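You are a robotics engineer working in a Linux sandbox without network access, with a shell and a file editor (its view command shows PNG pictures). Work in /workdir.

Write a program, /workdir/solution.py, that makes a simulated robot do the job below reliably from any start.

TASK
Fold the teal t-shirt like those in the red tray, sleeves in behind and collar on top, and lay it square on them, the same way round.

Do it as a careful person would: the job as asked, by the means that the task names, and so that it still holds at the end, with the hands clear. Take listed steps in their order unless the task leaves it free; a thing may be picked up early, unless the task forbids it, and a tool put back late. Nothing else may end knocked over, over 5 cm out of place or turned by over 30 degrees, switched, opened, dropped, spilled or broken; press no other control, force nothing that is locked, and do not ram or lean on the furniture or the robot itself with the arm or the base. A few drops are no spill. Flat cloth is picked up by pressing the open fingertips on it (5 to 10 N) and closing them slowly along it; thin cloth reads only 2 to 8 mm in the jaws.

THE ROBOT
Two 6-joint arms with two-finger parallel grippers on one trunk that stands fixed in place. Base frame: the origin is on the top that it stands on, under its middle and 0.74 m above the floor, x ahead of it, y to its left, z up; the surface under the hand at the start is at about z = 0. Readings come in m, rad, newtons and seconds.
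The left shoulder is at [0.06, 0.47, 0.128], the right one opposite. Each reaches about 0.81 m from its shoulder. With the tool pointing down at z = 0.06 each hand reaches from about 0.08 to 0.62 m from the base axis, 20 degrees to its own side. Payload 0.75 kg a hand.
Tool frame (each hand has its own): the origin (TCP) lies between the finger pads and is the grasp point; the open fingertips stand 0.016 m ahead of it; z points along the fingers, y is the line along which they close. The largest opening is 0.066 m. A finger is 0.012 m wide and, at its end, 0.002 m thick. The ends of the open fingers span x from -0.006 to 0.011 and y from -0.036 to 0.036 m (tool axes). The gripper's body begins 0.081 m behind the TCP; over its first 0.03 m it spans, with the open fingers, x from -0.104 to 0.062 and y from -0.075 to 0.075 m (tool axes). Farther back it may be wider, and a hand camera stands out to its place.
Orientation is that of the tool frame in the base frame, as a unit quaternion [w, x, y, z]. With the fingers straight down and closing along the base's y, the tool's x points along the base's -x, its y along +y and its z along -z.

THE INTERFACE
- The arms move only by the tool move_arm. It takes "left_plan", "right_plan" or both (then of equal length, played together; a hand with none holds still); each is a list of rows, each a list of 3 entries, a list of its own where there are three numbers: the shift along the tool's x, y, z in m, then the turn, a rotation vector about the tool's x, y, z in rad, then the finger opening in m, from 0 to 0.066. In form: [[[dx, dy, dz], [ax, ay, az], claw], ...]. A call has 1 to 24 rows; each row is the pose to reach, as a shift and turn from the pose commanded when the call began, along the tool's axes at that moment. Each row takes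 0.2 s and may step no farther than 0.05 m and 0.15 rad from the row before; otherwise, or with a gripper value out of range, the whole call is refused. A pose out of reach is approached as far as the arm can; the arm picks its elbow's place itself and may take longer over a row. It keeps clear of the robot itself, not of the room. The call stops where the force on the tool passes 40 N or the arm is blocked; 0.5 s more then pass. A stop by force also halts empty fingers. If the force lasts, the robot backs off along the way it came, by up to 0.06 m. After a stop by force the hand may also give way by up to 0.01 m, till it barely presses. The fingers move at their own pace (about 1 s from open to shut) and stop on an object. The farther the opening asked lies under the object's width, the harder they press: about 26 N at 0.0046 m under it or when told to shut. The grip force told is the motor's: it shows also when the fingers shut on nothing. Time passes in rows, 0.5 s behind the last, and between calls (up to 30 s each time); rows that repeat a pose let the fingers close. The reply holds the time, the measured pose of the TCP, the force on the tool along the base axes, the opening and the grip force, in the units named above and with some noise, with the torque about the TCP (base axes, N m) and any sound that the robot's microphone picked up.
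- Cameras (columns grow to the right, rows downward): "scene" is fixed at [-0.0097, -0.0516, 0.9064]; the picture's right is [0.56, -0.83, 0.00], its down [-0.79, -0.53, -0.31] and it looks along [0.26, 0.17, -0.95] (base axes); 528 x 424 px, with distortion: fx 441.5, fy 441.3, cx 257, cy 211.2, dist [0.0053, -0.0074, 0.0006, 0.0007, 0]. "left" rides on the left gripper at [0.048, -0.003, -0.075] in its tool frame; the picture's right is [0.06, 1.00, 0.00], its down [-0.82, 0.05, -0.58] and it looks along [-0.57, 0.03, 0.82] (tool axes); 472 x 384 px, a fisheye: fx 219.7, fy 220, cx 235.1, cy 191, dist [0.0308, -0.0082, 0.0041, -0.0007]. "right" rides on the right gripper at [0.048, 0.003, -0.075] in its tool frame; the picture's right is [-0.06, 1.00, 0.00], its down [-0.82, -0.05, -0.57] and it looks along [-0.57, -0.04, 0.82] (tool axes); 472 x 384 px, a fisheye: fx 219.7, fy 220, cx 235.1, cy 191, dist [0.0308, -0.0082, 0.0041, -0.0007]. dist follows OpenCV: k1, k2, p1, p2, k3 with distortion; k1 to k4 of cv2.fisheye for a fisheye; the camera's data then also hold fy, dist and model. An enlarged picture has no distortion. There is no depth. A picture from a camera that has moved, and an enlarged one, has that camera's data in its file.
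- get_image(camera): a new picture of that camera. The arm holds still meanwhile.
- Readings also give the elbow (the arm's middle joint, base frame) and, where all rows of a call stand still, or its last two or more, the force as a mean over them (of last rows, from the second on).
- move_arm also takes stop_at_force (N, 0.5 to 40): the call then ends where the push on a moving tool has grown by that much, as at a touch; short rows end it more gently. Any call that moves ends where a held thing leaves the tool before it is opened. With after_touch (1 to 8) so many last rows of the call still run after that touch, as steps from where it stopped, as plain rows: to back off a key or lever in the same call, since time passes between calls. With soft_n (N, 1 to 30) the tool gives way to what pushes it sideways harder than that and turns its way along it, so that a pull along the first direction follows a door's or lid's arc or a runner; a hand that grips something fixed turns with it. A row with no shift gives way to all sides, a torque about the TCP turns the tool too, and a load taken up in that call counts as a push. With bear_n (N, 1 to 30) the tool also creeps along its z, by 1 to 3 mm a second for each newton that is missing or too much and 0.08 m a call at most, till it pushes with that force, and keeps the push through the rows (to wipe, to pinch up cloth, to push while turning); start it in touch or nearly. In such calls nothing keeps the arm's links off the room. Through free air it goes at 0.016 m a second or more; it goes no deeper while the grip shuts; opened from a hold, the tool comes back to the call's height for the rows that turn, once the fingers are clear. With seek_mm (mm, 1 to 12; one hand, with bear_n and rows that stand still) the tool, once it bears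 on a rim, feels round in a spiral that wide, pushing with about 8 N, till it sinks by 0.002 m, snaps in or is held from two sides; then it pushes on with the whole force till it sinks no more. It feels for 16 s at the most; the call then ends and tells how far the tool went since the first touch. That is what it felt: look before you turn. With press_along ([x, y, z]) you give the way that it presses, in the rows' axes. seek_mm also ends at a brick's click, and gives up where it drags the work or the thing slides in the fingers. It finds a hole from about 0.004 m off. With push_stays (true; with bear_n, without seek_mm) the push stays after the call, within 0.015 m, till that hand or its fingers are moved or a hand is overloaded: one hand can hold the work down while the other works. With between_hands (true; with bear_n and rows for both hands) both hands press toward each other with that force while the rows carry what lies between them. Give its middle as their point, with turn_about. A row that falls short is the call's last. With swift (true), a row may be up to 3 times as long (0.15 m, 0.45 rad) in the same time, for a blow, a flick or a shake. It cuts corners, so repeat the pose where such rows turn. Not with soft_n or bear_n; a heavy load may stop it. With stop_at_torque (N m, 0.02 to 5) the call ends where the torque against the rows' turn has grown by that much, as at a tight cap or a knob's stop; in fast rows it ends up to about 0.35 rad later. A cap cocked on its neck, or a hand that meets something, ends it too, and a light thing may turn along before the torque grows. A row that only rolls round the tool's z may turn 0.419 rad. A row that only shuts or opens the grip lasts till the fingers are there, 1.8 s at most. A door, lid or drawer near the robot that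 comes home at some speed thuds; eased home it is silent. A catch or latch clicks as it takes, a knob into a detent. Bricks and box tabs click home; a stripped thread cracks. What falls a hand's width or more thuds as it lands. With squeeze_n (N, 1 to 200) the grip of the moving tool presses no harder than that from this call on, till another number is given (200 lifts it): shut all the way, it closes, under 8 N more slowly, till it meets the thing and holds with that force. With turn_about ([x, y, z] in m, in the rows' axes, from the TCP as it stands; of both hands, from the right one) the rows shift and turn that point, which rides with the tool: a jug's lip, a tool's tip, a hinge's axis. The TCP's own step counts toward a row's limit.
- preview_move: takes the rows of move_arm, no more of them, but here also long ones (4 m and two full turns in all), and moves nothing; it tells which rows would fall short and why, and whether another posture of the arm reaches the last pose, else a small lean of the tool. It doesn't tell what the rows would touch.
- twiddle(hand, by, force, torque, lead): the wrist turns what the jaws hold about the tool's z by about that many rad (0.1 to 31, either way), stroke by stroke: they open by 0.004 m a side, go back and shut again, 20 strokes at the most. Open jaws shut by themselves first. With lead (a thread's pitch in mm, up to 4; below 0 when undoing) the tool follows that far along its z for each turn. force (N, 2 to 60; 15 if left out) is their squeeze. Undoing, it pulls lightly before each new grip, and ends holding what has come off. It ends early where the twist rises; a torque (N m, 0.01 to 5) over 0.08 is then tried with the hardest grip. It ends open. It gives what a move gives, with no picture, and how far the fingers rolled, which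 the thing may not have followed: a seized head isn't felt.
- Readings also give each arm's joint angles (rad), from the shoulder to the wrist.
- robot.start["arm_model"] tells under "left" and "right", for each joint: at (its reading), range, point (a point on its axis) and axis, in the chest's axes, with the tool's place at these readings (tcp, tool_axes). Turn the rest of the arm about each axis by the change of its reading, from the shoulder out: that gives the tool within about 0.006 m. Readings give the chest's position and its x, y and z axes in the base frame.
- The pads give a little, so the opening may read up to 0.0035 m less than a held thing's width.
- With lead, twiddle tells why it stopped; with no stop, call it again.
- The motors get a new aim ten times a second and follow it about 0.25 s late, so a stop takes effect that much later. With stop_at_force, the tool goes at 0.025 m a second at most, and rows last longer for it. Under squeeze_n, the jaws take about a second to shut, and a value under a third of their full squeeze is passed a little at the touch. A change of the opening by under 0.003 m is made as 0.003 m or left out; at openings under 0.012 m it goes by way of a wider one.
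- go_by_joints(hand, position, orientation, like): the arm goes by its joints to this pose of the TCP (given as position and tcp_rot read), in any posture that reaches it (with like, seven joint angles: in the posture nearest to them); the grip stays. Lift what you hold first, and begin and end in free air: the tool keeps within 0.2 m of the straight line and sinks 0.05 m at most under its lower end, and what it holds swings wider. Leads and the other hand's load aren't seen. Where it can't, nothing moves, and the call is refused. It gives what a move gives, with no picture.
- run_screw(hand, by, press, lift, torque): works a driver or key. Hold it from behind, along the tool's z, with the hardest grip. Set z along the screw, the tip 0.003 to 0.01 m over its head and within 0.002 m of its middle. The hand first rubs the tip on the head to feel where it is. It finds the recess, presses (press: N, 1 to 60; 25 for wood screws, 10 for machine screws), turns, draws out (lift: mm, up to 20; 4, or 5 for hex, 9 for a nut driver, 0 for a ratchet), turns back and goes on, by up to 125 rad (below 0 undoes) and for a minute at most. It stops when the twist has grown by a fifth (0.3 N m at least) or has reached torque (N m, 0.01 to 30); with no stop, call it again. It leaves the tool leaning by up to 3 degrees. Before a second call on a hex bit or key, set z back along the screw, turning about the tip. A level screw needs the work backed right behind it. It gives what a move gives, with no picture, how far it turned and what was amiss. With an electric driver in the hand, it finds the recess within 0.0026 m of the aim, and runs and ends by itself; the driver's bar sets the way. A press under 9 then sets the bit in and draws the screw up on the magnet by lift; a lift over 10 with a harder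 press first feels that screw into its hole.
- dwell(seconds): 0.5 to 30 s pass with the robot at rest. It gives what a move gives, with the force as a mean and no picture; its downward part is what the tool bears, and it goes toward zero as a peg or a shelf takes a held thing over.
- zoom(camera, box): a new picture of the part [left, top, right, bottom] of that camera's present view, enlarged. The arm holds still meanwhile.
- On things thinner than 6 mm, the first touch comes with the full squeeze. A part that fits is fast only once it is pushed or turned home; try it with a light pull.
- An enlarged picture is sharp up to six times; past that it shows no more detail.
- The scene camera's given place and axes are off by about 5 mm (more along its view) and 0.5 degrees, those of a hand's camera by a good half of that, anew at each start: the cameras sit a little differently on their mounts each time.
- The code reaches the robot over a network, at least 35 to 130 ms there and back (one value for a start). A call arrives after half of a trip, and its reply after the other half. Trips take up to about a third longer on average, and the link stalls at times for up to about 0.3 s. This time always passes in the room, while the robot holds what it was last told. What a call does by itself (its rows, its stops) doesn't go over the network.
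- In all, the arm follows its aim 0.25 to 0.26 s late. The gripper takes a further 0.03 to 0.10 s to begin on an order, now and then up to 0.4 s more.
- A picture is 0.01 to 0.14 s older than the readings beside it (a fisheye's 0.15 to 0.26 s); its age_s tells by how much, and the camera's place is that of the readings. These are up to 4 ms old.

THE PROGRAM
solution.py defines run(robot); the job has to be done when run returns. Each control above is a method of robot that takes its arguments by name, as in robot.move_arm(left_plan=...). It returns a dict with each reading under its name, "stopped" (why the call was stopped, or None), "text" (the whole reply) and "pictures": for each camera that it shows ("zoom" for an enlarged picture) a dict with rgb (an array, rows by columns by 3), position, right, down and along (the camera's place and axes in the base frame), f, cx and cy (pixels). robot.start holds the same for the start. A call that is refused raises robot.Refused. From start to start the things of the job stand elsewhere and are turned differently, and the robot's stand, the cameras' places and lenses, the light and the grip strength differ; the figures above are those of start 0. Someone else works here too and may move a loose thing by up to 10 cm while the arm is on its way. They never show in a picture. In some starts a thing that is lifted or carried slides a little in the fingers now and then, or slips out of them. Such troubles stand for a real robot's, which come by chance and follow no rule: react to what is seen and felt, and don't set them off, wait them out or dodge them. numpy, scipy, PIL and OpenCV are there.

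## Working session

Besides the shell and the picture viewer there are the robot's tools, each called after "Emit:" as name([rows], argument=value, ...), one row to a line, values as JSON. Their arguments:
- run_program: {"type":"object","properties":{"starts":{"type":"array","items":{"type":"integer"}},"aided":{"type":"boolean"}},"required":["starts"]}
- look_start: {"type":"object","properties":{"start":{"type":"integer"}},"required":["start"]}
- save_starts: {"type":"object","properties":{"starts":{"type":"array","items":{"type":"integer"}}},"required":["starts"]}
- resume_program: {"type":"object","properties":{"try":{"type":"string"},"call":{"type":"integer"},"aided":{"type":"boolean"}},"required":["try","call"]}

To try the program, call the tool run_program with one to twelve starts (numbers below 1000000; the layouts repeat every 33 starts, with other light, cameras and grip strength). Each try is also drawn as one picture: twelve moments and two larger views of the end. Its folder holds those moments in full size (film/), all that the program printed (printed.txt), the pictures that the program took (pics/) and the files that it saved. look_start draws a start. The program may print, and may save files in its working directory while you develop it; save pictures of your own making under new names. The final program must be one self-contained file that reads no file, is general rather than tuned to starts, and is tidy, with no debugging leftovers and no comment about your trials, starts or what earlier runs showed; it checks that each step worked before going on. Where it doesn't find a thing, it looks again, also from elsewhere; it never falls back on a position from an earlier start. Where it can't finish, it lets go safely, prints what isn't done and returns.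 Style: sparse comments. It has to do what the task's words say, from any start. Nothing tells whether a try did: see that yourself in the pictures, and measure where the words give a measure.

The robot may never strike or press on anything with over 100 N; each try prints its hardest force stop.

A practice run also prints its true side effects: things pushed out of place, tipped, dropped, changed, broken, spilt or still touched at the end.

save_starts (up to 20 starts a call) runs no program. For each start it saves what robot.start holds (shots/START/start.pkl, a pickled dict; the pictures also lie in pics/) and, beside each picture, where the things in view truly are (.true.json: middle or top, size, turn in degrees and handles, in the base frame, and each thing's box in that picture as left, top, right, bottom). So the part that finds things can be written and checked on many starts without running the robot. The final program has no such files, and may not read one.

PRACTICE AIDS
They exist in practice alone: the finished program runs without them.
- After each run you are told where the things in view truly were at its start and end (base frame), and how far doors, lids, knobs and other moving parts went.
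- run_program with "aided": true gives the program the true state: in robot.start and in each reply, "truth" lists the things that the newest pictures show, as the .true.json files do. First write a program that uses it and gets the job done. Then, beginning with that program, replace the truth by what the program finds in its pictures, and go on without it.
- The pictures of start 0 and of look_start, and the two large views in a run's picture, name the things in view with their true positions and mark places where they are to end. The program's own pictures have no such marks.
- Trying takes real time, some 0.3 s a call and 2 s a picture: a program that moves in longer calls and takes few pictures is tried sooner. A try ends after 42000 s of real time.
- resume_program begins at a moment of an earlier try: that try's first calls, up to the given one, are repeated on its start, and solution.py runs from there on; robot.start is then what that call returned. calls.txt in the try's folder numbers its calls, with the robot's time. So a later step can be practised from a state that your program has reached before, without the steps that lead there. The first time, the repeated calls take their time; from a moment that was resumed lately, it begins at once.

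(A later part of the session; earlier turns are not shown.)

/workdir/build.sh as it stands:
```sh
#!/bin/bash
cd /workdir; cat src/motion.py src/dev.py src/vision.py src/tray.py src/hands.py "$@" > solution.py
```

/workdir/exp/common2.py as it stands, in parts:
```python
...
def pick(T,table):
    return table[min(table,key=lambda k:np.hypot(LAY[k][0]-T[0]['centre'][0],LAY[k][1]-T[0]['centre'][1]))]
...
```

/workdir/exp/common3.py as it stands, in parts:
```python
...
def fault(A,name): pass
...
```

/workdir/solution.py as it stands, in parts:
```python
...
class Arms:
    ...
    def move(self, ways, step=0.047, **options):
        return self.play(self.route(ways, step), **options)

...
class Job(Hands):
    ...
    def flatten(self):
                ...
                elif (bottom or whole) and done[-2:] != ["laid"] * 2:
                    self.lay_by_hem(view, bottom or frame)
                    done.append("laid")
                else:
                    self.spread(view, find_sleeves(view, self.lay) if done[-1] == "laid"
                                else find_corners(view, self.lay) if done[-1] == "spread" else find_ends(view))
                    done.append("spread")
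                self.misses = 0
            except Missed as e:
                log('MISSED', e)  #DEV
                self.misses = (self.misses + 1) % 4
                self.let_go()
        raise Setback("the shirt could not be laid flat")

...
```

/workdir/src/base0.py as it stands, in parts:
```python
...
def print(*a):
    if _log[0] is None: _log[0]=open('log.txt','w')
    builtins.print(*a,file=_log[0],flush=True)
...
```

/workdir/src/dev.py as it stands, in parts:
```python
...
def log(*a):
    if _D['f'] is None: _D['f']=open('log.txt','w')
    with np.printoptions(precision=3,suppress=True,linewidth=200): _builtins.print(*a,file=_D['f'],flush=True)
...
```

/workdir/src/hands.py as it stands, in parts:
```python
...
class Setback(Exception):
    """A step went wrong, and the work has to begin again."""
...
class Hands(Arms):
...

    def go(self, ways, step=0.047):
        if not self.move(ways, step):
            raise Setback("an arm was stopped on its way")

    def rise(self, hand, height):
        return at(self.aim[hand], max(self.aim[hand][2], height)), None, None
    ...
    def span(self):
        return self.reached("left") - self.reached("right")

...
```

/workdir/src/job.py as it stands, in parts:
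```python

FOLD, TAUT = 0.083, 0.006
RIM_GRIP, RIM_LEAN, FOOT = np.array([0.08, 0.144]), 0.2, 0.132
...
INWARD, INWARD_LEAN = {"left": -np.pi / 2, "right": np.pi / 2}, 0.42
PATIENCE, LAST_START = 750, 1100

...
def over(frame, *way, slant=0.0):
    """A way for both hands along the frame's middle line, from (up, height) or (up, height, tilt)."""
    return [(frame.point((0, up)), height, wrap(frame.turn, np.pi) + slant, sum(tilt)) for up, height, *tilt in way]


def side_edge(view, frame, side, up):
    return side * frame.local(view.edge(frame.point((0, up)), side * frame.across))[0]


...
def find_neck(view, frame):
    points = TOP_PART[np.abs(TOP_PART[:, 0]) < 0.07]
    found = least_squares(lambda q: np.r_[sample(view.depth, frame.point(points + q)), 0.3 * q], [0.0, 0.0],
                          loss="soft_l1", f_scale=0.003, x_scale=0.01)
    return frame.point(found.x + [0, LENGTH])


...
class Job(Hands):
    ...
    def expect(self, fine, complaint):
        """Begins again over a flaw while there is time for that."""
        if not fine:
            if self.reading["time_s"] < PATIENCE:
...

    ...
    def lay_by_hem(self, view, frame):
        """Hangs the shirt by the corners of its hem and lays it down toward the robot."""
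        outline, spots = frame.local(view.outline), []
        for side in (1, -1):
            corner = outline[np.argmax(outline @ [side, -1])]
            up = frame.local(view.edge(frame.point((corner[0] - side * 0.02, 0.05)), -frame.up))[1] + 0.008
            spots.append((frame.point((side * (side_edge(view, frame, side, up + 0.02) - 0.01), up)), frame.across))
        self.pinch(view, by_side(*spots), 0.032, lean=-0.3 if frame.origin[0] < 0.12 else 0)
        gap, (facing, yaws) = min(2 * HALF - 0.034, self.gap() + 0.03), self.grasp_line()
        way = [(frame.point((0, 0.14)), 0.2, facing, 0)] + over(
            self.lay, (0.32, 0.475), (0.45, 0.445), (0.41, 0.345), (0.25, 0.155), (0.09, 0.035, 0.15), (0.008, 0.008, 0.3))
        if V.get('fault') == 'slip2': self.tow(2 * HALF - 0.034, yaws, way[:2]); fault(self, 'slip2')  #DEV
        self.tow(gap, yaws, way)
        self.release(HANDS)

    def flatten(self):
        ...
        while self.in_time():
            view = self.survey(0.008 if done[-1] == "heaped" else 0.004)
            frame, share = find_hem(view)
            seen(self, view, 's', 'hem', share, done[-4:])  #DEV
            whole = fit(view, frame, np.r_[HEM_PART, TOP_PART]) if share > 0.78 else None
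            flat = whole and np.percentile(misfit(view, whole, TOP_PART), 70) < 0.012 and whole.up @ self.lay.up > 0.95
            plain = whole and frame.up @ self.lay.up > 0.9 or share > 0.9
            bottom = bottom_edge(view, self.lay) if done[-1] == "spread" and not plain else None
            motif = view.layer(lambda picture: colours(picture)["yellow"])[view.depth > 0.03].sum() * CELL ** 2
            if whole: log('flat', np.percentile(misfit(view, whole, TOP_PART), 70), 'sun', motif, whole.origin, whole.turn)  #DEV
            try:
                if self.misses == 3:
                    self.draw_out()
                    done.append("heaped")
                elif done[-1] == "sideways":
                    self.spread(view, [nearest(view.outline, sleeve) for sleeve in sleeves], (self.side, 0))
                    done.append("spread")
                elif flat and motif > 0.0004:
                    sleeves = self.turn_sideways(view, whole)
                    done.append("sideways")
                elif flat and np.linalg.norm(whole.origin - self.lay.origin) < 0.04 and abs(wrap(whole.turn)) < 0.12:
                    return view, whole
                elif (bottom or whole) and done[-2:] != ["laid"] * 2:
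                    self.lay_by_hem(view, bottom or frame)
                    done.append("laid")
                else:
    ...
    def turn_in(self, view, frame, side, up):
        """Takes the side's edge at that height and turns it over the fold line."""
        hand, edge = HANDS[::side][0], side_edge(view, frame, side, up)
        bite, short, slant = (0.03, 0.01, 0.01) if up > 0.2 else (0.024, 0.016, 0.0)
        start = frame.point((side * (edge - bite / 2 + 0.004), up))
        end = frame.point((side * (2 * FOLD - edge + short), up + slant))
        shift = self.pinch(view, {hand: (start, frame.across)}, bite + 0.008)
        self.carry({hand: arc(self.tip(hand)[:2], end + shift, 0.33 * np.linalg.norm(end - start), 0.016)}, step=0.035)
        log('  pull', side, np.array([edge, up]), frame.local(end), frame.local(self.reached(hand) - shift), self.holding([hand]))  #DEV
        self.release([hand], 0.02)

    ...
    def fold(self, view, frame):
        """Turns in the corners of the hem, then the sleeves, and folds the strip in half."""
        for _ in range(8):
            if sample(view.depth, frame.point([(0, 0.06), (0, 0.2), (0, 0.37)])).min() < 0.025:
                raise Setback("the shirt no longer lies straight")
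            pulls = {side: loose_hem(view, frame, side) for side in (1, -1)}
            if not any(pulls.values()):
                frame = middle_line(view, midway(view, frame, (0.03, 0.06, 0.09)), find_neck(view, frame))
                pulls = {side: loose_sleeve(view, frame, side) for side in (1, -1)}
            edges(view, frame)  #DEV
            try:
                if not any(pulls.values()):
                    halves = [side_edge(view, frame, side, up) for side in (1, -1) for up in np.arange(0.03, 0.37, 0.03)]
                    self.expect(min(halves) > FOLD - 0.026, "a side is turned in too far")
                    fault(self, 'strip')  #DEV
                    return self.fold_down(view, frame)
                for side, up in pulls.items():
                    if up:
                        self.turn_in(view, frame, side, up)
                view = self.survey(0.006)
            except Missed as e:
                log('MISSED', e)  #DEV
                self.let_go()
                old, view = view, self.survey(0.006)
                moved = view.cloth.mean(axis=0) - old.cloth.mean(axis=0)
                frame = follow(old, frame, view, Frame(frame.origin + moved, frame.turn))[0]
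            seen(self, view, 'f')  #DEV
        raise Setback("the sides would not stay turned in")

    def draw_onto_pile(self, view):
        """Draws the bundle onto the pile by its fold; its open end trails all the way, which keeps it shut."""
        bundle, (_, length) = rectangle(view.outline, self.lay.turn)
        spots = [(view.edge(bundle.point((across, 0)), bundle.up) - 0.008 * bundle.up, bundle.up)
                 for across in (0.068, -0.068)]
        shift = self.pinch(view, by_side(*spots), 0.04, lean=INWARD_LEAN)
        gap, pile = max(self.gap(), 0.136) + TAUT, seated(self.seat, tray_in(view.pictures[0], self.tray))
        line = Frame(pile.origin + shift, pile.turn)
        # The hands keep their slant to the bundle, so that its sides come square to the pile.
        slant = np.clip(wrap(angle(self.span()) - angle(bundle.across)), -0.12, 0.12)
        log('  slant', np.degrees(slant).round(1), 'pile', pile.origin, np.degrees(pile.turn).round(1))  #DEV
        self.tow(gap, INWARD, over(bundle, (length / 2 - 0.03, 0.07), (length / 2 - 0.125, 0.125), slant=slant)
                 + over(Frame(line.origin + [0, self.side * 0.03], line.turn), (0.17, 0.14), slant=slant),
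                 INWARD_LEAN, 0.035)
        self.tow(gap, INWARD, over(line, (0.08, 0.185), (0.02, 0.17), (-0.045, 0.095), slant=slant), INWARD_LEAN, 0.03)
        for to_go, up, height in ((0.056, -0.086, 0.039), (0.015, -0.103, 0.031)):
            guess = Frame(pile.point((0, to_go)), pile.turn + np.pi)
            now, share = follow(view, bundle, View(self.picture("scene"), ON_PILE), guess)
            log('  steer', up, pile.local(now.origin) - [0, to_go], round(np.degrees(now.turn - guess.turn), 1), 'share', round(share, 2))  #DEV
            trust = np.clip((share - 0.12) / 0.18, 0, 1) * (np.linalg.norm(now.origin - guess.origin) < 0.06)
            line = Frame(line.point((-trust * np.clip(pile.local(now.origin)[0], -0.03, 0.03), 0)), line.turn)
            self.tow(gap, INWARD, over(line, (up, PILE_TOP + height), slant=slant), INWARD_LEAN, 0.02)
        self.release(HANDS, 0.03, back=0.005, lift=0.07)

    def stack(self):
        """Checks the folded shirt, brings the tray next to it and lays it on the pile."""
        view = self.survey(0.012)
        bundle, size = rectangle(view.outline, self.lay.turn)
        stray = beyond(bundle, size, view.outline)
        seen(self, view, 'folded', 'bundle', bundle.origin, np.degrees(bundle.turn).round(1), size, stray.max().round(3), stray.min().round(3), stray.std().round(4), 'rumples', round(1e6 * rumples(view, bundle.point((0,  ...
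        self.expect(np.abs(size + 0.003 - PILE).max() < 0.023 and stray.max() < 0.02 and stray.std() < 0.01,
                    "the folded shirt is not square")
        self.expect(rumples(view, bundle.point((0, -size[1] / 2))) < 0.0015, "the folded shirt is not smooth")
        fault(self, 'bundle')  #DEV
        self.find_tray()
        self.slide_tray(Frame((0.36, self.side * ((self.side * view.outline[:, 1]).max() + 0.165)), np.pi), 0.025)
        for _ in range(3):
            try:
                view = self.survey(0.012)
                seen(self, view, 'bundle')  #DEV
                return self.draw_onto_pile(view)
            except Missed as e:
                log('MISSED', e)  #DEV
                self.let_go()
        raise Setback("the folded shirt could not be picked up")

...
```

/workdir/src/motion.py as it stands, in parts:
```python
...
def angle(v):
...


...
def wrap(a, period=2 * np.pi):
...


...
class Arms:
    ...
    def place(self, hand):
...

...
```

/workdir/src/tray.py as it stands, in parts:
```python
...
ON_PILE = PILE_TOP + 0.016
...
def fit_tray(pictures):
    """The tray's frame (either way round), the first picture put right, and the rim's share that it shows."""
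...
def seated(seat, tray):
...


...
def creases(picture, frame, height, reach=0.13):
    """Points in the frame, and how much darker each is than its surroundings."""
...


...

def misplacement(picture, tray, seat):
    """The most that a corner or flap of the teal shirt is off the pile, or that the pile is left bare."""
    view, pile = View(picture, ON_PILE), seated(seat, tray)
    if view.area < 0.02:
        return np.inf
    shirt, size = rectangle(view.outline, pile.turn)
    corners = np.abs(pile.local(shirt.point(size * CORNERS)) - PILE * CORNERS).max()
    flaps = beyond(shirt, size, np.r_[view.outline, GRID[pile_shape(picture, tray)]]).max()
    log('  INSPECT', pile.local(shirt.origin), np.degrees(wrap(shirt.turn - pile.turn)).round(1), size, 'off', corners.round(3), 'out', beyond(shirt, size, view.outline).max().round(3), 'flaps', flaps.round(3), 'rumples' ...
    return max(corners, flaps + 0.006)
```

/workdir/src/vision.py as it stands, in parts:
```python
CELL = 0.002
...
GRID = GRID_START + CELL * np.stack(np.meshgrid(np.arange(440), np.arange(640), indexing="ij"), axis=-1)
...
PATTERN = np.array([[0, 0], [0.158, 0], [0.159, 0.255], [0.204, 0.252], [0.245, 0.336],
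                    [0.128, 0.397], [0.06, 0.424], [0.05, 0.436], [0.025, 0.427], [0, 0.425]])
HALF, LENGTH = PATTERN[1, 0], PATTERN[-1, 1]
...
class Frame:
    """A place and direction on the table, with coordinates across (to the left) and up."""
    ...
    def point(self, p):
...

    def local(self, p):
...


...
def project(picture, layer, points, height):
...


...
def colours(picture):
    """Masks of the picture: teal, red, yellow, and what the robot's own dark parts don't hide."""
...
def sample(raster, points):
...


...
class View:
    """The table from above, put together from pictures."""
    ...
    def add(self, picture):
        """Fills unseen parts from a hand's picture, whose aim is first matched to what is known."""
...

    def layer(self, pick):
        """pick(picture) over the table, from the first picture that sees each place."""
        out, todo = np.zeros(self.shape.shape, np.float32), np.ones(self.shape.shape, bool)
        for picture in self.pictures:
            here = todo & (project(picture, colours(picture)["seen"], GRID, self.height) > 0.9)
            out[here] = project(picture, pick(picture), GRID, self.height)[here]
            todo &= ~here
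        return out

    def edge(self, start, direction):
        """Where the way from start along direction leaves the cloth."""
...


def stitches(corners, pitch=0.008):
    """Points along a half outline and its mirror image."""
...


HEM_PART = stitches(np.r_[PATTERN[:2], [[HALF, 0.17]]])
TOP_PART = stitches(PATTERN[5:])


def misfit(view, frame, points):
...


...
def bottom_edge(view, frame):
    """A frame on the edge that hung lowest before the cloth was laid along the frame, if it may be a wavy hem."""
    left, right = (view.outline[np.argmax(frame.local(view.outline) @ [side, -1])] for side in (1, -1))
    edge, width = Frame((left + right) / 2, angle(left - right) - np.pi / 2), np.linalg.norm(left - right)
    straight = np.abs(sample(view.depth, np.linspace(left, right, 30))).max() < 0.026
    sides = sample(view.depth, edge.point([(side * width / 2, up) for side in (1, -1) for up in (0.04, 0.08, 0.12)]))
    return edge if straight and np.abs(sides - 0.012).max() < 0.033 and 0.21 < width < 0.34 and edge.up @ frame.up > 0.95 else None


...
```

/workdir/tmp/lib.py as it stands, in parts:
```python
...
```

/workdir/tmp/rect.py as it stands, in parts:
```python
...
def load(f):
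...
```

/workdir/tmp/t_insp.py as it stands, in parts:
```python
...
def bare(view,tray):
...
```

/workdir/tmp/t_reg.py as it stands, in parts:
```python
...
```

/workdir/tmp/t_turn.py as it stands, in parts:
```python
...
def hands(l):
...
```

View /workdir/tmp/v.png

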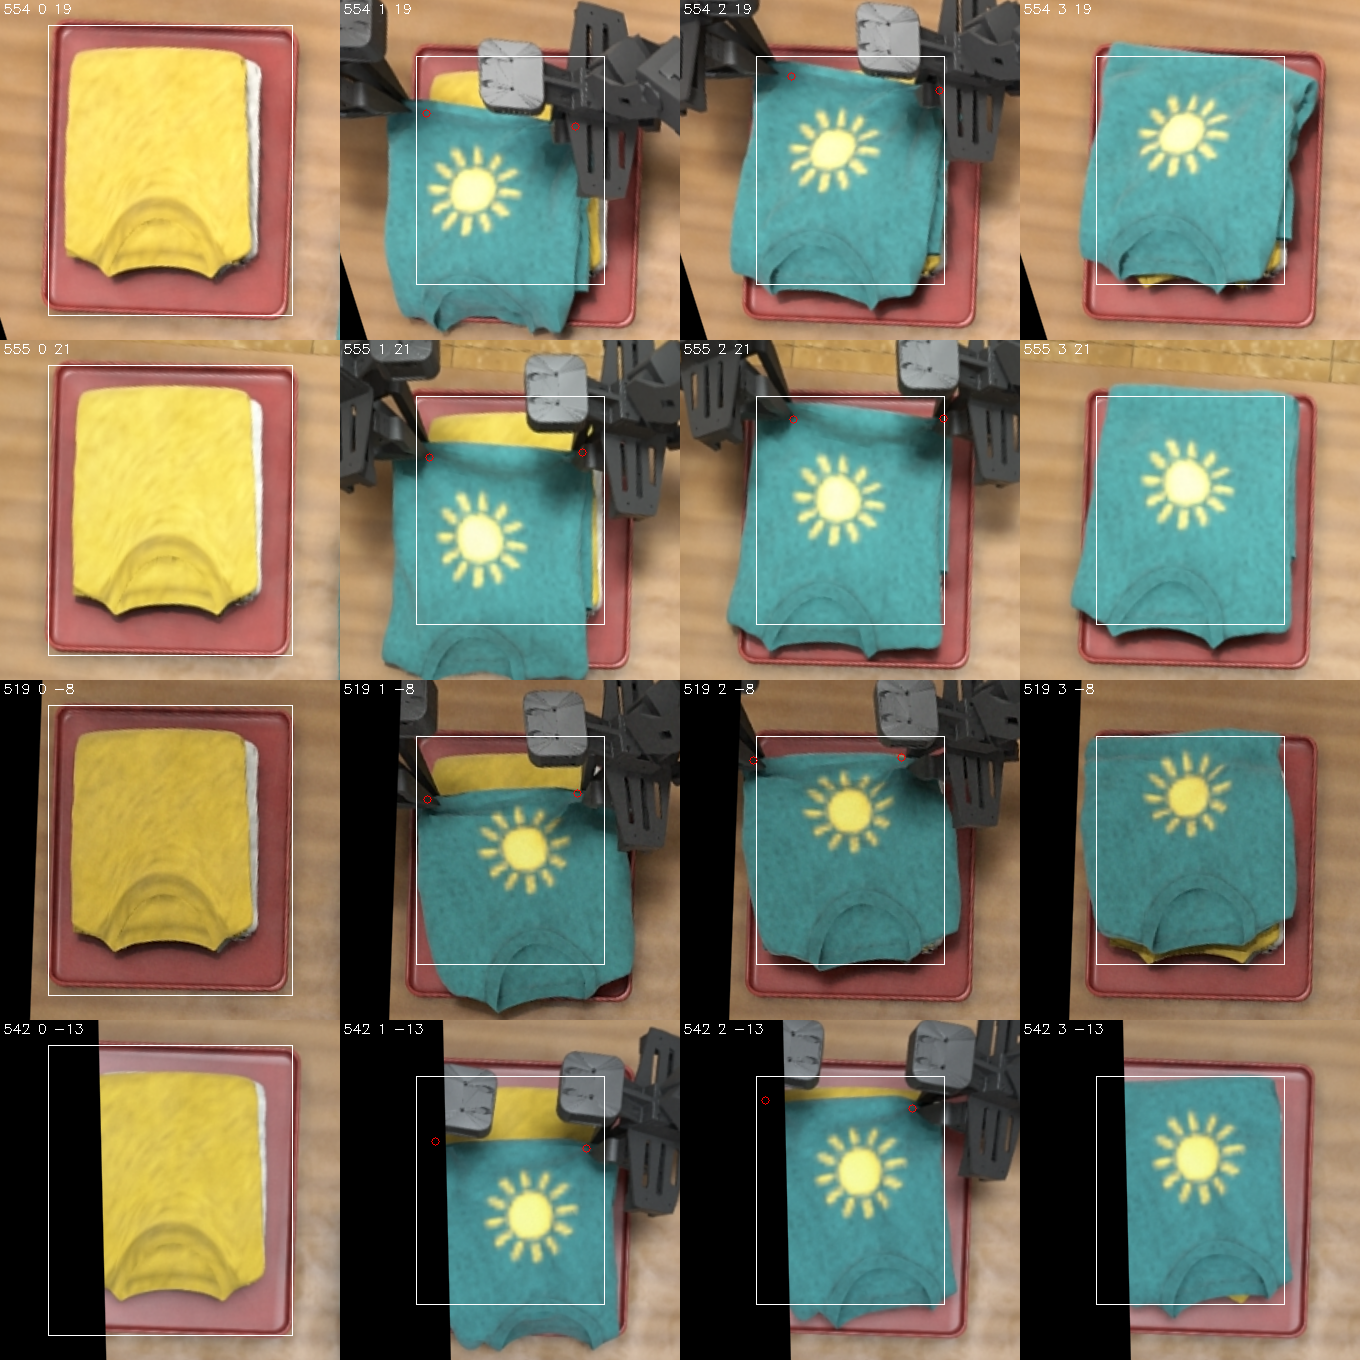

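```bash
cd /workdir && grep -h "steer" runs/026_start462/log.txt | head -2; grep -n "line = \|pile = \|gap, pile" old/src026/job.py; cat > tmp/t_reg2.py <<'E'
import glob,re,numpy as np
num=lambda s:[float(x) for x in re.findall(r'-?\d+\.\d*(?:e-?\d+)?',s)]
for pat in ('02[2345]_*','026_*','027_*','028_*'):
  R=[]
  for d in sorted(glob.glob('/workdir/runs/'+pat)):
    try: L=[l.rstrip() for l in open(d+'/log.txt') if 'TEXT' not in l]
    except: continue
    S=[i for i,l in enumerate(L) if l.startswith('  steer')]
    for i in S:
        if any(0<i-j<8 for j in S): continue
        A=np.array([num(x) for x in L[:i] if x.startswith('  aim')][-2:]); s=num(L[i])
        if s[-1]>.25: R.append([A[:,3].mean(),s[1],A[:,2].mean(),s[2],s[3]])
  R=np.array(R)
  if len(R)>2:
    p=np.polyfit(R[:,0],R[:,1],1); print(pat,len(R),'y slope',p.round(4),'r',np.corrcoef(R[:,0],R[:,1])[0,1].round(2),'sd',R[:,1].std().round(4),'->',(R[:,1]-np.polyval(p,R[:,0])).std().round(4),'| x slope',np.polyfit(R[:,2],R[:,3],1).round(3),np.corrcoef(R[:,2],R[:,3])[0,1].round(2))
    print((1000*R[:,:2]).round().astype(int).tolist())
E
python3 tmp/t_reg2.py
```

```text
  steer -0.085 [-0.004 -0.004] -3.7 share 0.45
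  steer -0.104 [ 0.001 -0.008] 1.6 share 0.54
36:    line = Frame(low, angle(high - low))
324:        gap, line = max(self.gap(), 2 * across) + TAUT, Frame(strip.origin + shift, strip.turn)
334:        line = Frame(panel.point((0, -0.025)) + shift, panel.turn)
374:        gap, pile = max(self.gap(), 0.136) + TAUT, pile_in(view.pictures[0], self.tray)
375:        line = Frame(pile.origin + shift, pile.turn)
386:            line = Frame(line.point((-trust * aside, 0)), line.turn - 0.7 * trust * skew)
02[2345]_* 6 y slope [-0.4298 -0.0055] r -0.79 sd 0.0049 -> 0.003 | x slope [-0.355 -0.005] -0.39
[[8, -9], [8, -15], [-12, -1], [0, -2], [7, -7], [17, -11]]
026_* 11 y slope [-1.9034 -0.0035] r -0.74 sd 0.0103 -> 0.0069 | x slope [0.203 0.006] 0.07
[[0, -4], [3, -17], [-1, -7], [-2, 7], [4, -3], [-7, 8], [4, -14], [-9, 16], [2, -3], [1, 5], [0, -17]]
027_* 12 y slope [-7.356e-01 -2.000e-04] r -0.64 sd 0.0071 -> 0.0055 | x slope [-0.045 -0.003] -0.05
[[-6, -8], [0, -1], [3, -3], [-1, -1], [0, -2], [8, -1], [3, 0], [0, -2], [-7, 0], [-17, 16], [-8, 17], [-2, 3]]
028_* 11 y slope [-9.772e-01 -5.000e-04] r -0.96 sd 0.0103 -> 0.003 | x slope [-0.384 -0.009] -0.57
[[-4, 0], [-2, 5], [-6, 10], [-13, 12], [4, -1], [-6, 0], [1, -3], [-5, 4], [19, -22], [21, -20], [5, -4]]
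```

```bash
cd /workdir && python3 tmp/t_reg.py | python3 -c "
import sys,re,numpy as np
R=[]
for l in sys.stdin:
    a=[float(x) for x in re.findall(r'-?\d+\.?\d*',l)]
    run,bt,by,sl,px,py,pt,lx,ly,rx,ry,s1,u1,t1,h1,s2,u2,t2,h2,ex,ey,et=a
    tr=lambda h:min(max((h-.12)/.18,0),1)
    sg=1 if py>0 else -1
    R.append([et,ex,ey,sl,s1*tr(h1)*(abs(u1)<60),s2*tr(h2),pt,bt,lx-rx,sg,t1,t2,u1*(abs(u1)<60),u2])
R=np.array(R); N='et ex ey slant s1 s2 pile bundle dx side t1 t2 u1 u2'.split()
def reg(y,xs):
    X=np.c_[R[:,[N.index(x) for x in xs]],np.ones(len(R))]; Y=R[:,N.index(y)]; p=np.linalg.lstsq(X,Y,rcond=None)[0]; s=np.sqrt(((Y-X@p)**2).sum()/(len(R)-len(p))); se=s*np.sqrt(np.diag(np.linalg.inv(X.T@X)))
    print(y,'sd %.2f -> %.2f'%(Y.std(),s),' '.join('%s %.2f(%.2f)'%t for t in zip(xs+['1'],p,se)))
reg('et',['slant','s1','s2','pile','bundle']); reg('et',['slant','s1','s2']); reg('et',['slant','s1','s2','dx']); reg('et',['slant','t2']); reg('et',['slant','t1','s1']); reg('ex',['slant','s1','s2','side']); reg('ey',['u1','u2']); reg('ey',['u2'])
"
```

```text
et sd 3.23 -> 2.42 slant 0.39(0.20) s1 0.04(0.09) s2 0.64(0.25) pile -0.07(0.23) bundle 0.18(0.19) 1 0.47(0.78)
et sd 3.23 -> 2.37 slant 0.45(0.18) s1 0.04(0.08) s2 0.60(0.24) 1 0.35(0.59)
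et sd 3.23 -> 2.32 slant 0.86(0.35) s1 0.02(0.08) s2 0.50(0.24) dx 0.24(0.18) 1 0.38(0.58)
et sd 3.23 -> 1.84 slant 0.32(0.14) t2 0.47(0.07) 1 -0.19(0.44)
et sd 3.23 -> 2.71 slant 0.53(0.23) t1 -0.06(0.14) s1 0.22(0.08) 1 0.07(0.69)
ex sd 4.06 -> 3.94 slant -0.28(0.29) s1 -0.22(0.14) s2 0.40(0.40) side -1.75(1.00) 1 2.12(1.17)
ey sd 4.56 -> 4.04 u1 -0.09(0.18) u2 0.60(0.20) 1 -6.10(1.23)
ey sd 4.56 -> 3.97 u2 0.55(0.18) 1 -5.63(0.81)
```

```bash
cd /workdir && cat > tmp/t_neck.py <<'E'
exec(open('/workdir/tmp/lib.py').read()); log=lambda *a:None
exec(open('/workdir/src/tray.py').read()); import re
def pic(d,l):
    c,_=load(glob.glob(f"{d}/r{int(re.search(r'pic([0-9]+)',l)[1]):03d}_*.pkl")[0]); c=dict(c); c.pop('masks',None); return c
def scan(picture,frame,height):
    points, dark = creases(picture, frame, height); turns=np.linspace(-1.15,1.15,21); out=[]
    for across in np.arange(-0.06,0.061,0.002):
        for up in np.arange(0.07,0.135,0.002):
            arc=np.c_[across+0.056*np.sin(turns),up-0.058*np.cos(turns)]
            line=ndimage.map_coordinates(dark,((arc-points[0,0])/CELL).T,order=1); out.append((np.mean(np.sort(line)[:15]),across,up))
    return np.round(max(out),3)
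def notch(view,frame):
    # lateral middle of the outline's collar end
    P=frame.local(view.outline); best=None
    pts=TOP_PART[np.abs(TOP_PART[:,0])<.07]-[0,LENGTH]; R=[]
    for a in np.arange(-.06,.061,.002):
        for u in np.arange(.07,.135,.002):
            R.append((np.minimum(np.abs(sample(view.depth,frame.point(pts+[a,u]))),.008).mean(),a,u))
    return np.round(min(R),4)
for d in sorted(glob.glob('/workdir/runs/02[78]_*')):
    L=[l.rstrip() for l in open(d+'/log.txt') if 'TEXT' not in l]
    for i,l in enumerate(L):
        if 'INSPECT' in l and any('steer' in x for x in L[max(i-26,0):i]):
            hand=pic(d,[x for x in L[:i] if re.match(r'  pic.* (left|right)$',x)][-1]); sc=pic(d,[x for x in L[:i] if re.match(r'  pic.* scene$',x)][-1])
            tr,p,share=fit_tray([hand,sc]); tr=Frame(tr.origin,np.pi+wrap(tr.turn,np.pi))
            s=[float(x) for x in re.findall(r'-?\d+\.\d*',[x for x in L[:i] if x.startswith('  seat')][-1])]; pile=seated(Frame(s[:2],np.radians(s[2])),tr)
            print(d[-3:],'crease',scan(p,pile,ON_PILE-.008),'outline',notch(View(p,ON_PILE),pile))
E
python3 tmp/t_neck.py
```

```text
495 crease [0.043 0.028 0.132] outline [0.0029 0.02   0.096 ]
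497 crease [ 0.032 -0.004  0.12 ] outline [ 0.0016 -0.006   0.096 ]
499 crease [ 0.022 -0.008  0.114] outline [ 0.0016 -0.01    0.1   ]
501 crease [0.041 0.004 0.134] outline [ 0.0024 -0.008   0.098 ]
502 crease [0.026 0.006 0.13 ] outline [ 0.0026 -0.012   0.096 ]
504 crease [ 0.022 -0.004  0.07 ] outline [ 0.0026 -0.002   0.106 ]
507 crease [0.027 0.036 0.102] outline [ 0.0015 -0.002   0.098 ]
510 crease [0.037 0.016 0.114] outline [0.0016 0.     0.098 ]
512 crease [0.029 0.008 0.13 ] outline [0.0011 0.01   0.104 ]
514 crease [ 0.027 -0.006  0.108] outline [0.0029 0.     0.102 ]
519 crease [0.025 0.012 0.108] outline [0.0034 0.014  0.094 ]
526 crease [ 0.029 -0.008  0.124] outline [ 0.0015 -0.008   0.1   ]
528 crease [0.026 0.014 0.134] outline [0.0018 0.01   0.096 ]
535 crease [0.024 0.008 0.108] outline [0.0021 0.014  0.1   ]
539 crease [0.027 0.012 0.118] outline [0.0028 0.024  0.092 ]
542 crease [0.028 0.032 0.112] outline [0.0037 0.04   0.1   ]
546 crease [ 0.036 -0.02   0.114] outline [ 0.0019 -0.014   0.094 ]
549 crease [0.021 0.026 0.128] outline [0.0016 0.008  0.102 ]
550 crease [ 0.027 -0.018  0.122] outline [ 0.0015 -0.016   0.094 ]
551 crease [0.022 0.002 0.134] outline [0.002 0.002 0.108]
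553 crease [0.039 0.044 0.114] outline [0.0041 0.06   0.092 ]
554 crease [ 0.025 -0.03   0.122] outline [ 0.0034 -0.034   0.096 ]
555 crease [ 0.02  -0.03   0.128] outline [ 0.0027 -0.032   0.106 ]
557 crease [ 0.03  -0.048  0.106] outline [ 0.0026 -0.034   0.102 ]
```

```bash
cd /workdir && python3 - <<'E'
def sub(path, pairs):
    s=open(path).read()
    for a,b in pairs:
        assert s.count(a)==1,(path,a,s.count(a))
        s=s.replace(a,b)
    open(path,'w').write(s)
sub('src/vision.py',[
('''    def layer(self, pick):
        """pick(picture) over the table, from the first picture that sees each place."""
        out, todo = np.zeros(self.shape.shape, np.float32), np.ones(self.shape.shape, bool)
        for picture in self.pictures:
            here = todo & (project(picture, colours(picture)["seen"], GRID, self.height) > 0.9)
            out[here] = project(picture, pick(picture), GRID, self.height)[here]
            todo &= ~here
        return out
''','''    def face_up(self):
        """Whether the motif on the shirt's front shows."""
        return np.sum((self.teal < 0) & (self.depth > 0.03)) * CELL ** 2 > 0.0012
'''),
('''TOP_PART = stitches(PATTERN[5:])
''','''TOP_PART = stitches(PATTERN[5:])
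COLLAR = TOP_PART[np.abs(TOP_PART[:, 0]) < 0.07]
'''),
])
sub('src/tray.py',[
('''def misplacement(picture, tray, seat):
    """The most that a corner or flap of the teal shirt is off the pile, or that the pile is left bare."""
''','''def collar_offset(view, frame):
    """How far the collar at the frame's upper end lies from its middle line."""
    necks = np.mgrid[-0.06:0.061:CELL, 0.07:0.135:CELL].reshape(2, -1).T
    gaps = np.minimum(misfit(view, frame, necks[:, None] + COLLAR - [0, LENGTH]), 0.008).mean(axis=1)
    return abs(necks[np.argmin(gaps + 0.015 * np.abs(necks[:, 0])), 0])


def misplacement(picture, tray, seat):
    """The most that a corner, a flap or the collar of the teal shirt is out of place, or that the pile is left bare."""
'''),
("    return max(corners, flaps + 0.006)","    log('  collar', collar_offset(view, pile))  #DEV\n    return max(corners, flaps + 0.006, collar_offset(view, pile) - 0.01)"),
])
sub('src/job.py',[
('''    points = TOP_PART[np.abs(TOP_PART[:, 0]) < 0.07]
    found = least_squares(lambda q: np.r_[sample(view.depth, frame.point(points + q)), 0.3 * q], [0.0, 0.0],''',
'''    found = least_squares(lambda q: np.r_[sample(view.depth, frame.point(COLLAR + q)), 0.3 * q], [0.0, 0.0],'''),
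('''            motif = view.layer(lambda picture: colours(picture)["yellow"])[view.depth > 0.03].sum() * CELL ** 2
''',''),
("'sun', motif,","'sun', view.face_up(),"),
("elif flat and motif > 0.0004:","elif flat and view.face_up():"),
("(0.03, 0.01, 0.01) if up > 0.2","(0.03, 0.014, 0.01) if up > 0.2"),
('''        line = Frame(pile.origin + shift, pile.turn)
        # The hands keep their slant to the bundle, so that its sides come square to the pile.
        slant = np.clip(wrap(angle(self.span()) - angle(bundle.across)), -0.12, 0.12)
''','''        line = Frame(pile.origin + shift * [0.7, 0.15], pile.turn)
        # The hands keep part of their slant to the bundle, so that its sides come square to the pile.
        slant = 0.6 * np.clip(wrap(angle(self.span()) - angle(bundle.across)), -0.12, 0.12)
'''),
("(0.015, -0.103, 0.031)","(0.015, -0.102, 0.031)"),
('''        fault(self, 'bundle')  #DEV
''','''        self.expect(view.face_up(), "the folded shirt's front is not on top")
        fault(self, 'bundle')  #DEV
'''),
])
E
cat > tmp/t_face.py <<'E'
exec(open('/workdir/tmp/lib.py').read()); log=lambda *a:None
exec(open('/workdir/src/tray.py').read()); import re
def pic(d,l):
    c,_=load(glob.glob(f"{d}/r{int(re.search(r'pic([0-9]+)',l)[1]):03d}_*.pkl")[0]); c=dict(c); c.pop('masks',None); return c
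for d in sorted(glob.glob('/workdir/runs/02[45678]_*')):
    L=[l.rstrip() for l in open(d+'/log.txt') if 'TEXT' not in l]
    for i,l in enumerate(L):
        m=re.match(r'LOOK (s|folded) \S+ (\d)',l)
        if m and int(m[2])>1 and (m[1]=='folded' or (L[i+2].startswith('flat') and float(L[i+2].split()[1])<.012)):
            P=[x for x in L[:i] if x.startswith('  pic')][-int(m[2]):]; v=View(pic(d,P[0]),.012 if m[1]=='folded' else .004)
            for x in P[1:]: v.add(pic(d,x))
            print(d[-12:],m[1],m[2],round(1e4*np.sum((v.teal<0)&(v.depth>.03))*CELL**2,1),v.face_up(),L[i+2].split()[3] if m[1]=='s' else '')
        if 'INSPECT' in l and d[-12:-9] in('027','028'):
            hand=pic(d,[x for x in L[:i] if re.match(r'  pic.* (left|right)$',x)][-1]); sc=pic(d,[x for x in L[:i] if re.match(r'  pic.* scene$',x)][-1])
            tr,p,share=fit_tray([hand,sc]); t=[float(x) for x in re.findall(r'-?\d+\.\d*',[x for x in L[:i] if x.startswith('  tray')][-1])]
            s=[float(x) for x in re.findall(r'-?\d+\.\d*',[x for x in L[:i] if x.startswith('  seat')][-1])]; seat=Frame(s[:2],np.radians(s[2]))
            last=not any('steer' in x for x in L[max(i-26,0):i]); right=int(d[-3:])%33 in(0,7,15)
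            tr=Frame(tr.origin,(0 if last and right else np.pi)+wrap(tr.turn,np.pi))
            print('   ',d[-3:],'%.3f %.3f'%(misplacement(p,tr,seat),collar_offset(View(p,ON_PILE),seated(seat,tr))),end=';')
E
python3 tmp/t_face.py
```

```text
026_start467 s 2 0.0 False 0.0
026_start469 s 2 39.7 True 0.0008631484
026_start469 s 2 0.0 False 0.0
026_start469 s 2 0.0 False 0.0
026_start470 s 2 0.0 False 0.0
    495 0.028 0.020;    495 0.400 0.000;027_start497 s 2 0.0 False 0.0
    497 0.017 0.006;    497 0.017 0.002;    499 0.018 0.010;    499 0.017 0.012;027_start501 s 2 0.0 False 0.0
    501 0.018 0.008;    501 0.018 0.000;    502 0.017 0.012;    502 0.016 0.002;    504 0.016 0.002;    504 0.014 0.000;    507 0.018 0.000;    507 0.019 0.000;    510 0.016 0.000;    510 0.014 0.002;    512 0.016 0.010;    512 0.016 0.010;    514 0.025 0.000;    519 0.024 0.000;    519 0.022 0.002;    526 0.018 0.006;    526 0.017 0.004;    528 0.018 0.008;    528 0.018 0.010;    535 0.019 0.014;    535 0.018 0.010;    539 0.019 0.022;    539 0.019 0.010;    542 0.019 0.006;    542 0.019 0.008;028_start546 s 2 0.0 False 0.0
028_start546 folded 2 32.1 True 
028_start546 s 2 0.0 False 0.0
028_start546 folded 2 34.8 True 
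    546 0.020 0.014;    546 0.021 0.016;    549 0.017 0.008;    549 0.018 0.010;028_start550 s 2 0.0 False 0.0
    550 0.020 0.016;    550 0.020 0.014;028_start551 s 2 0.0 False 0.0
    551 0.021 0.002;    551 0.019 0.006;028_start553 s 2 0.0 False 0.0
028_start553 s 2 38.2 True 0.0010605273
028_start553 s 3 0.0 False 0.0
028_start553 s 2 35.6 True 0.000988332
028_start553 s 2 0.0 False 0.0
    553 0.022 0.012;    553 0.021 0.008;    554 0.027 0.032;    554 0.028 0.034;    555 0.021 0.030;    555 0.024 0.034;    557 0.021 0.028;    557 0.026 0.036;
```

```bash
cd /workdir && sed -i 's/np.argmin(gaps + 0.015 \* np.abs(necks\[:, 0\]))/np.argmin(gaps)/' src/tray.py && sed -i 's/02\[45678\]_/02[678]_/; s/if m and int/if 0 and m and int/; s/ and d\[-12:-9\] in(.027.,.028.)//' tmp/t_face.py && sed -i "s/s=\[float(x) for x in re.findall(r'-?\\\\d+\\\\.\\\\d\*',\[x for x in L\[:i\] if x.startswith('  seat')\]\[-1\])\]/s=[float(x) for x in re.findall(r'-?\\\\d+\\\\.\\\\d*',(['-0.002 0. 2.']+[x for x in L[:i] if x.startswith('  seat')])[-1])]/" tmp/t_face.py && python3 tmp/t_face.py
```

```text
Traceback (most recent call last):
  File "/workdir/tmp/t_face.py", line 18, in <module>
    tr=Frame(tr.origin,(0 if last and right else np.pi)+wrap(tr.turn,np.pi))
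             ^^^^^^^^^
AttributeError: 'NoneType' object has no attribute 'origin'
```

```bash
cd /workdir && sed -i 's/^            last=not any/            if tr is None: continue\n            last=not any/' tmp/t_face.py && python3 tmp/t_face.py
```

```text
    462 0.021 0.012;    463 0.078 0.020;    463 0.045 0.002;    463 0.069 0.008;    465 0.046 0.004;    465 0.028 0.002;    467 0.024 0.002;    469 0.054 0.002;    469 0.049 0.028;    469 0.135 0.010;    470 0.058 0.004;    472 0.056 0.012;    472 0.026 0.010;    475 0.026 0.020;    477 0.033 0.010;    478 0.111 0.020;    478 0.062 0.026;    482 0.021 0.024;    482 0.024 0.016;    490 0.019 0.014;    495 0.028 0.020;    495 0.400 0.060;    497 0.017 0.006;    497 0.017 0.002;    499 0.018 0.010;    499 0.017 0.012;    501 0.018 0.008;    501 0.018 0.000;    502 0.017 0.012;    502 0.016 0.002;    504 0.016 0.002;    504 0.014 0.002;    507 0.018 0.002;    507 0.019 0.000;    510 0.016 0.000;    510 0.014 0.002;    512 0.016 0.010;    512 0.016 0.010;    514 0.025 0.000;    519 0.024 0.014;    519 0.022 0.014;    526 0.018 0.008;    526 0.017 0.004;    528 0.018 0.010;    528 0.018 0.010;    535 0.019 0.014;    535 0.018 0.014;    539 0.019 0.024;    539 0.019 0.010;    542 0.030 0.040;    542 0.034 0.044;    546 0.020 0.014;    546 0.021 0.016;    549 0.017 0.008;    549 0.018 0.010;    550 0.020 0.016;    550 0.020 0.016;    551 0.021 0.002;    551 0.019 0.006;    553 0.050 0.060;    553 0.050 0.060;    554 0.027 0.034;    554 0.028 0.034;    555 0.022 0.032;    555 0.024 0.034;    557 0.024 0.034;    557 0.026 0.036;
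```

```bash
cd /workdir && cat > final.py <<'E'
import re
head='''"""Folds the teal t-shirt and lays it square on the pile in the red tray.

The shirt is spread face down, its sides are turned in and its shoulders are folded over onto the hem.
The tray is slid next to the bundle, which is drawn onto the pile, and is then put back.
"""
'''
parts=[('motion',None),('vision','Seeing the shirt'),('tray','Seeing the tray and the pile'),('hands','Handling cloth'),('job','The job')]
out=head
for name,title in parts:
    s=''.join(l for l in open(f'src/{name}.py') if '#DEV' not in l).strip('\n').replace('except Missed as e:','except Missed:')
    out+=(f'\n\n# --- {title} ---\n\n' if title else '')+s+'\n'
open('solution.py','w').write(out)
E
python3 final.py && python3 - <<'E'
import ast,re,builtins
s=open('/workdir/solution.py').read(); t=ast.parse(s)
defs=[n.name for n in ast.walk(t) if isinstance(n,(ast.FunctionDef,ast.ClassDef))]+[x.id for n in t.body if isinstance(n,ast.Assign) for y in n.targets for x in ast.walk(y) if isinstance(x,ast.Name)]+[a.asname or a.name for n in t.body if isinstance(n,(ast.Import,ast.ImportFrom)) for a in n.names]
print('unused',[d for d in set(defs) if len(re.findall(r'\b'+d+r'\b',s))<2])
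stored={n.id for n in ast.walk(t) if isinstance(n,ast.Name) and not isinstance(n.ctx,ast.Load)}|{a.arg for n in ast.walk(t) if isinstance(n,ast.arguments) for a in n.args+n.kwonlyargs+[x for x in (n.vararg,n.kwarg) if x]}|{n.name for n in ast.walk(t) if isinstance(n,ast.ExceptHandler)}
print('undefined',{n.id for n in ast.walk(t) if isinstance(n,ast.Name)}-stored-set(defs)-set(dir(builtins)))
for f in ast.walk(t):
    if isinstance(f,ast.FunctionDef):
        st={n.id for n in ast.walk(f) if isinstance(n,ast.Name) and isinstance(n.ctx,ast.Store)}|{a.arg for a in f.args.args}; ld={n.id for n in ast.walk(f) if isinstance(n,ast.Name) and isinstance(n.ctx,ast.Load)}
        if st-ld-{'_'}: print('unused local',f.name,st-ld-{'_'})
print('lines',s.count('\n'),'long',[i+1 for i,l in enumerate(s.split('\n')) if len(l)>120])
print([l.strip() for l in s.split('\n') if '#' in l or 'print(' in l])
E
sed -n '/^class Job/,$p' solution.py | sed -n 1,125p
```

```text
unused ['go', 'run']
undefined set()
lines 1224 long [427, 513, 894, 1053, 1134]
['# --- Seeing the shirt ---', "# Half of the shirt's outline from the hem's middle to the neck: across, then up.", '# --- Seeing the tray and the pile ---', '# --- Handling cloth ---', '# A stretched arm sheds its lean early, or its wrist would pass through the straight.', '# Rows add up from the last command, so one that fell short would leave a lasting error.', '# The soft joints trail sideways as they did on the way, and give outward under the press.', '# A shutting hand drifts toward the finger that bears, so the other one is set lower.', '# --- The job ---', 'print("Not as it should be:", complaint)', '# The hand leans outward, which keeps the back of its inner finger off the pile.', '# A finger that has landed on top of the rim draws the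 hand its way.', '# The hands keep part of their slant to the bundle, so that its sides come square to the pile.', 'print("Setback:", setback)', 'print("Not done:", trouble)']
class Job(Hands):
    tray = tray_picture = home = lay = None
    seat, side, misses = Frame((0, 0), 0), 1, 0

    def in_time(self):
        return self.reading["time_s"] < LAST_START

    def expect(self, fine, complaint):
        """Begins again over a flaw while there is time for that."""
        if not fine:
            if self.reading["time_s"] < PATIENCE:
                raise Setback(complaint)
            print("Not as it should be:", complaint)

    def find_tray(self):
        """Finds the tray anew, with its frame pointing to the pile's collars."""
        self.park()
        scene, spots = self.picture("scene"), list(LOOKOUTS)
        rim = rim_points(scene)
        if self.tray is not None:
            spots.insert(0, self.tray.origin)
        elif len(rim) > 60:
            spots.insert(0, np.array(cv2.minAreaRect(rim.astype(np.float32))[0]))
        for spot in spots:
            for _ in range(2):
                frame, picture, share = fit_tray([self.peer(spot, 0.35), scene])
                if frame is None:
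                    break
                if share > (0.17 if self.tray and np.linalg.norm(frame.origin - spot) < 0.06 else 0.5):
                    ends = [frame, Frame(frame.origin, frame.turn + np.pi)]
                    self.tray = max(ends, key=lambda end: neckline(picture, end, PILE_TOP)
                                    if self.tray is None else end.up @ self.tray.up)
                    self.tray_picture, self.seat = picture, seat_in(picture, self.tray) or self.seat
                    return
                spot = frame.origin
        raise Setback("the red tray was not found")

    def stroke(self, place, turn, choice):
        """Takes the tray by the rim at its collar end, slides its middle to place and turns it; True if it got there."""
        tray, hand = self.tray, nearer(self.tray.origin)
        goal, way = Frame(place, tray.turn + turn), tray.local(place) + [turn * RIM_GRIP[1], 0]

        def awkward(p):
            room = min(np.linalg.norm(frame.point(p) - SHOULDER[hand][:2]) for frame in (tray, goal))
            return abs(p[0] * (way[1] + abs(way[0]) / 2) - p[1] * way[0]) + 3 * max(0.215 - room, 0)

        spot = sorted(RIM_GRIP * [[1, 1], [-1, 1]], key=awkward)[choice]
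        # The hand leans outward, which keeps the back of its inner finger off the pile.
        rot = pinch_pose(hand, tray.point(spot), tray.up, tilt=RIM_LEAN * at(tray.across, 0))
        if rot is None:
            return False
        swing = wrap(heading(hand, goal.point(spot)) - heading(hand, tray.point(spot)))
        if abs(roll(hand, tray.point(spot), rot) + turn - swing) > 2.5:
            rot = rot @ spin([0, 0, np.pi])

        def pose(share, height, claw=None):
            frame = Frame(tray.origin + share * (place - tray.origin), tray.turn + share * turn)
            frame = cleared(frame, 0.03 * np.sin(np.pi * share)) if 0 < share < 1 else frame
            turned_rot = spin([0, 0, share * turn]) @ rot
            return at(frame.point(spot + [0, RIM_LEAN * height]), height) - turned_rot @ TIP, turned_rot, claw

        self.park([other for other in HANDS if other != hand])
        for lead, height, trust in (([self.rise(hand, 0.13), pose(0, 0.14, 0.028)], 0.1, 0.6), ([], 0.05, 0.7)):
            if not self.move({hand: lead + [pose(0, height)]}):
                return False
            rim = tray.local(rim_points(self.picture(hand))) - [spot[0], TRAY[1] / 2]
            rim = rim[(np.abs(rim) < 0.04).all(axis=1), 1]
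            if len(rim) < 12:
                return False
            spot[1] = RIM_GRIP[1] + trust * np.median(rim)
        self.home = self.home or tray
        for _ in range(3):
            self.move({hand: [pose(0, 0.03), pose(0, 0.002)]}, step=0.02)
            if self.tip(hand)[2] > 0.015:
                break
            landed = self.place(hand)
            self.move({hand: [(landed + [0, 0, 0.001], None, None)]})
            self.grip([hand], 0.0, 200)
            if self.holding([hand]):
                care = {"stop_at_force": 20} if near_foot(tray) or near_foot(goal) else {}
                if self.move({hand: [pose(i / 6, 0.006) for i in range(7)]}, 0.025, **care):
                    self.tray = goal
                break
            # A finger that has landed on top of the rim draws the hand its way.
            spot[1] += np.clip((self.place(hand) - landed)[:2] @ tray.up, -0.007, 0.007)
            self.move({hand: [pose(0, 0.045)]})
            self.grip([hand], 0.028)
        self.release([hand], 0.018)
        return self.tray is goal

    def slide_tray(self, goal, slack):
        """Slides the tray to goal; it is turned clear of the arm's foot, its collar end going round the far way."""
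        choice = near = 0
        for _ in range(14):
            turn = wrap(goal.turn + self.side * np.pi / 2) - wrap(self.tray.turn + self.side * np.pi / 2)
            off = max(np.linalg.norm(goal.origin - self.tray.origin), abs(turn) / 7)
            if off < slack * (1 + 0.2 * min(near, 2)):
                return
            near += off < 1.6 * slack
            wide = abs(turn) > (0.25 if near_foot(goal) and self.tray.up[0] > 0 else 0.7)
            limit = 0.3 if near_foot(self.tray) and wide else 1.15
            done = self.stroke(np.array([0.36, self.side * 0.26]) if wide else goal.origin,
                               np.clip(turn + np.clip(turn / 2, -0.09, 0.09), -limit, limit), choice)
            choice = 0 if done else 1 - choice
            self.find_tray()
        raise Setback("the tray could not be slid into place")

    def make_room(self):
        if (self.side * self.tray.point(TRAY * CORNERS)[:, 1]).min() < 0.165 or self.tray.up[0] > -0.7:
            self.slide_tray(Frame((np.clip(self.tray.origin[0], 0.34, 0.38), self.side * 0.35), np.pi), 0.035)

    def put_tray_back(self):
        if self.home is not None:
            away = unit(cleared(self.home).origin - self.home.origin)
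            self.slide_tray(Frame(self.home.origin + 0.014 * away, self.home.turn), 0.022)
            self.inspect(0.032)

    def string_out(self, hand):
        """Lays what hangs from one hand down in a line toward the robot."""
        y = self.lay.origin[1] + SIDE[hand] * 0.03
        here, rot = self.tip(hand), upright(heading(hand, (0.3, y)))
        self.carry({hand: [(at(here, max(here[2], 0.38)), None)] + [
            (np.array([x, y, z]), rot) for x, z in ((0.46, 0.44), (0.43, 0.33), (0.3, 0.15), (0.17, 0.015))]})
        self.release([hand], 0.04)
```

```bash
cd /workdir && python3 - <<'E'
def sub(path, pairs):
    s=open(path).read()
    for a,b in pairs:
        assert s.count(a)==1,(path,a,s.count(a))
        s=s.replace(a,b)
    open(path,'w').write(s)
sub('src/hands.py',[('''    def go(self, ways, step=0.047):
        if not self.move(ways, step):
            raise Setback("an arm was stopped on its way")

''','')])
sub('src/job.py',[
("PATIENCE, LAST_START = 750, 1100","# Seconds after which small flaws are let be, and after which no new beginning is made.\nPATIENCE, LAST_START = 720, 1250"),
("FOLD, TAUT = 0.083, 0.006","# How far the side folds lie from the shirt's middle, and how much a held edge is stretched.\nFOLD, TAUT = 0.083, 0.006"),
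('''        way = [(frame.point((0, 0.14)), 0.2, facing, 0)] + over(
            self.lay, (0.32, 0.475), (0.45, 0.445), (0.41, 0.345), (0.25, 0.155), (0.09, 0.035, 0.15), (0.008, 0.008, 0.3))
''','''        way = [(frame.point((0, 0.14)), 0.2, facing, 0)] + over(
            self.lay, (0.32, 0.475), (0.45, 0.445), (0.41, 0.345), (0.25, 0.155),
            (0.09, 0.035, 0.15), (0.008, 0.008, 0.3))
'''),
('''                    halves = [side_edge(view, frame, side, up) for side in (1, -1) for up in np.arange(0.03, 0.37, 0.03)]
''','''                    halves = [side_edge(view, frame, side, up)
                              for side in (1, -1) for up in np.arange(0.03, 0.37, 0.03)]
'''),
('"""Takes the tray by the rim at its collar end, slides its middle to place and turns it; True if it got there."""','"""Takes the tray by its rim, slides its middle to place and turns it; tells whether it got there."""'),
])
sub('src/vision.py',[
('''    return edge if straight and np.abs(sides - 0.012).max() < 0.033 and 0.21 < width < 0.34 and edge.up @ frame.up > 0.95 else None
''','''    square = np.abs(sides - 0.012).max() < 0.033 and edge.up @ frame.up > 0.95
    return edge if straight and square and 0.21 < width < 0.34 else None
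'''),
])
E
python3 final.py; awk 'length>120{print FILENAME":"FNR": "$0}' solution.py
```

```text
solution.py:514:     guesses = [np.r_[middle, np.radians(turn + quarter), np.zeros(6)] for middle, _, turn in boxes for quarter in (0, 90)]
```

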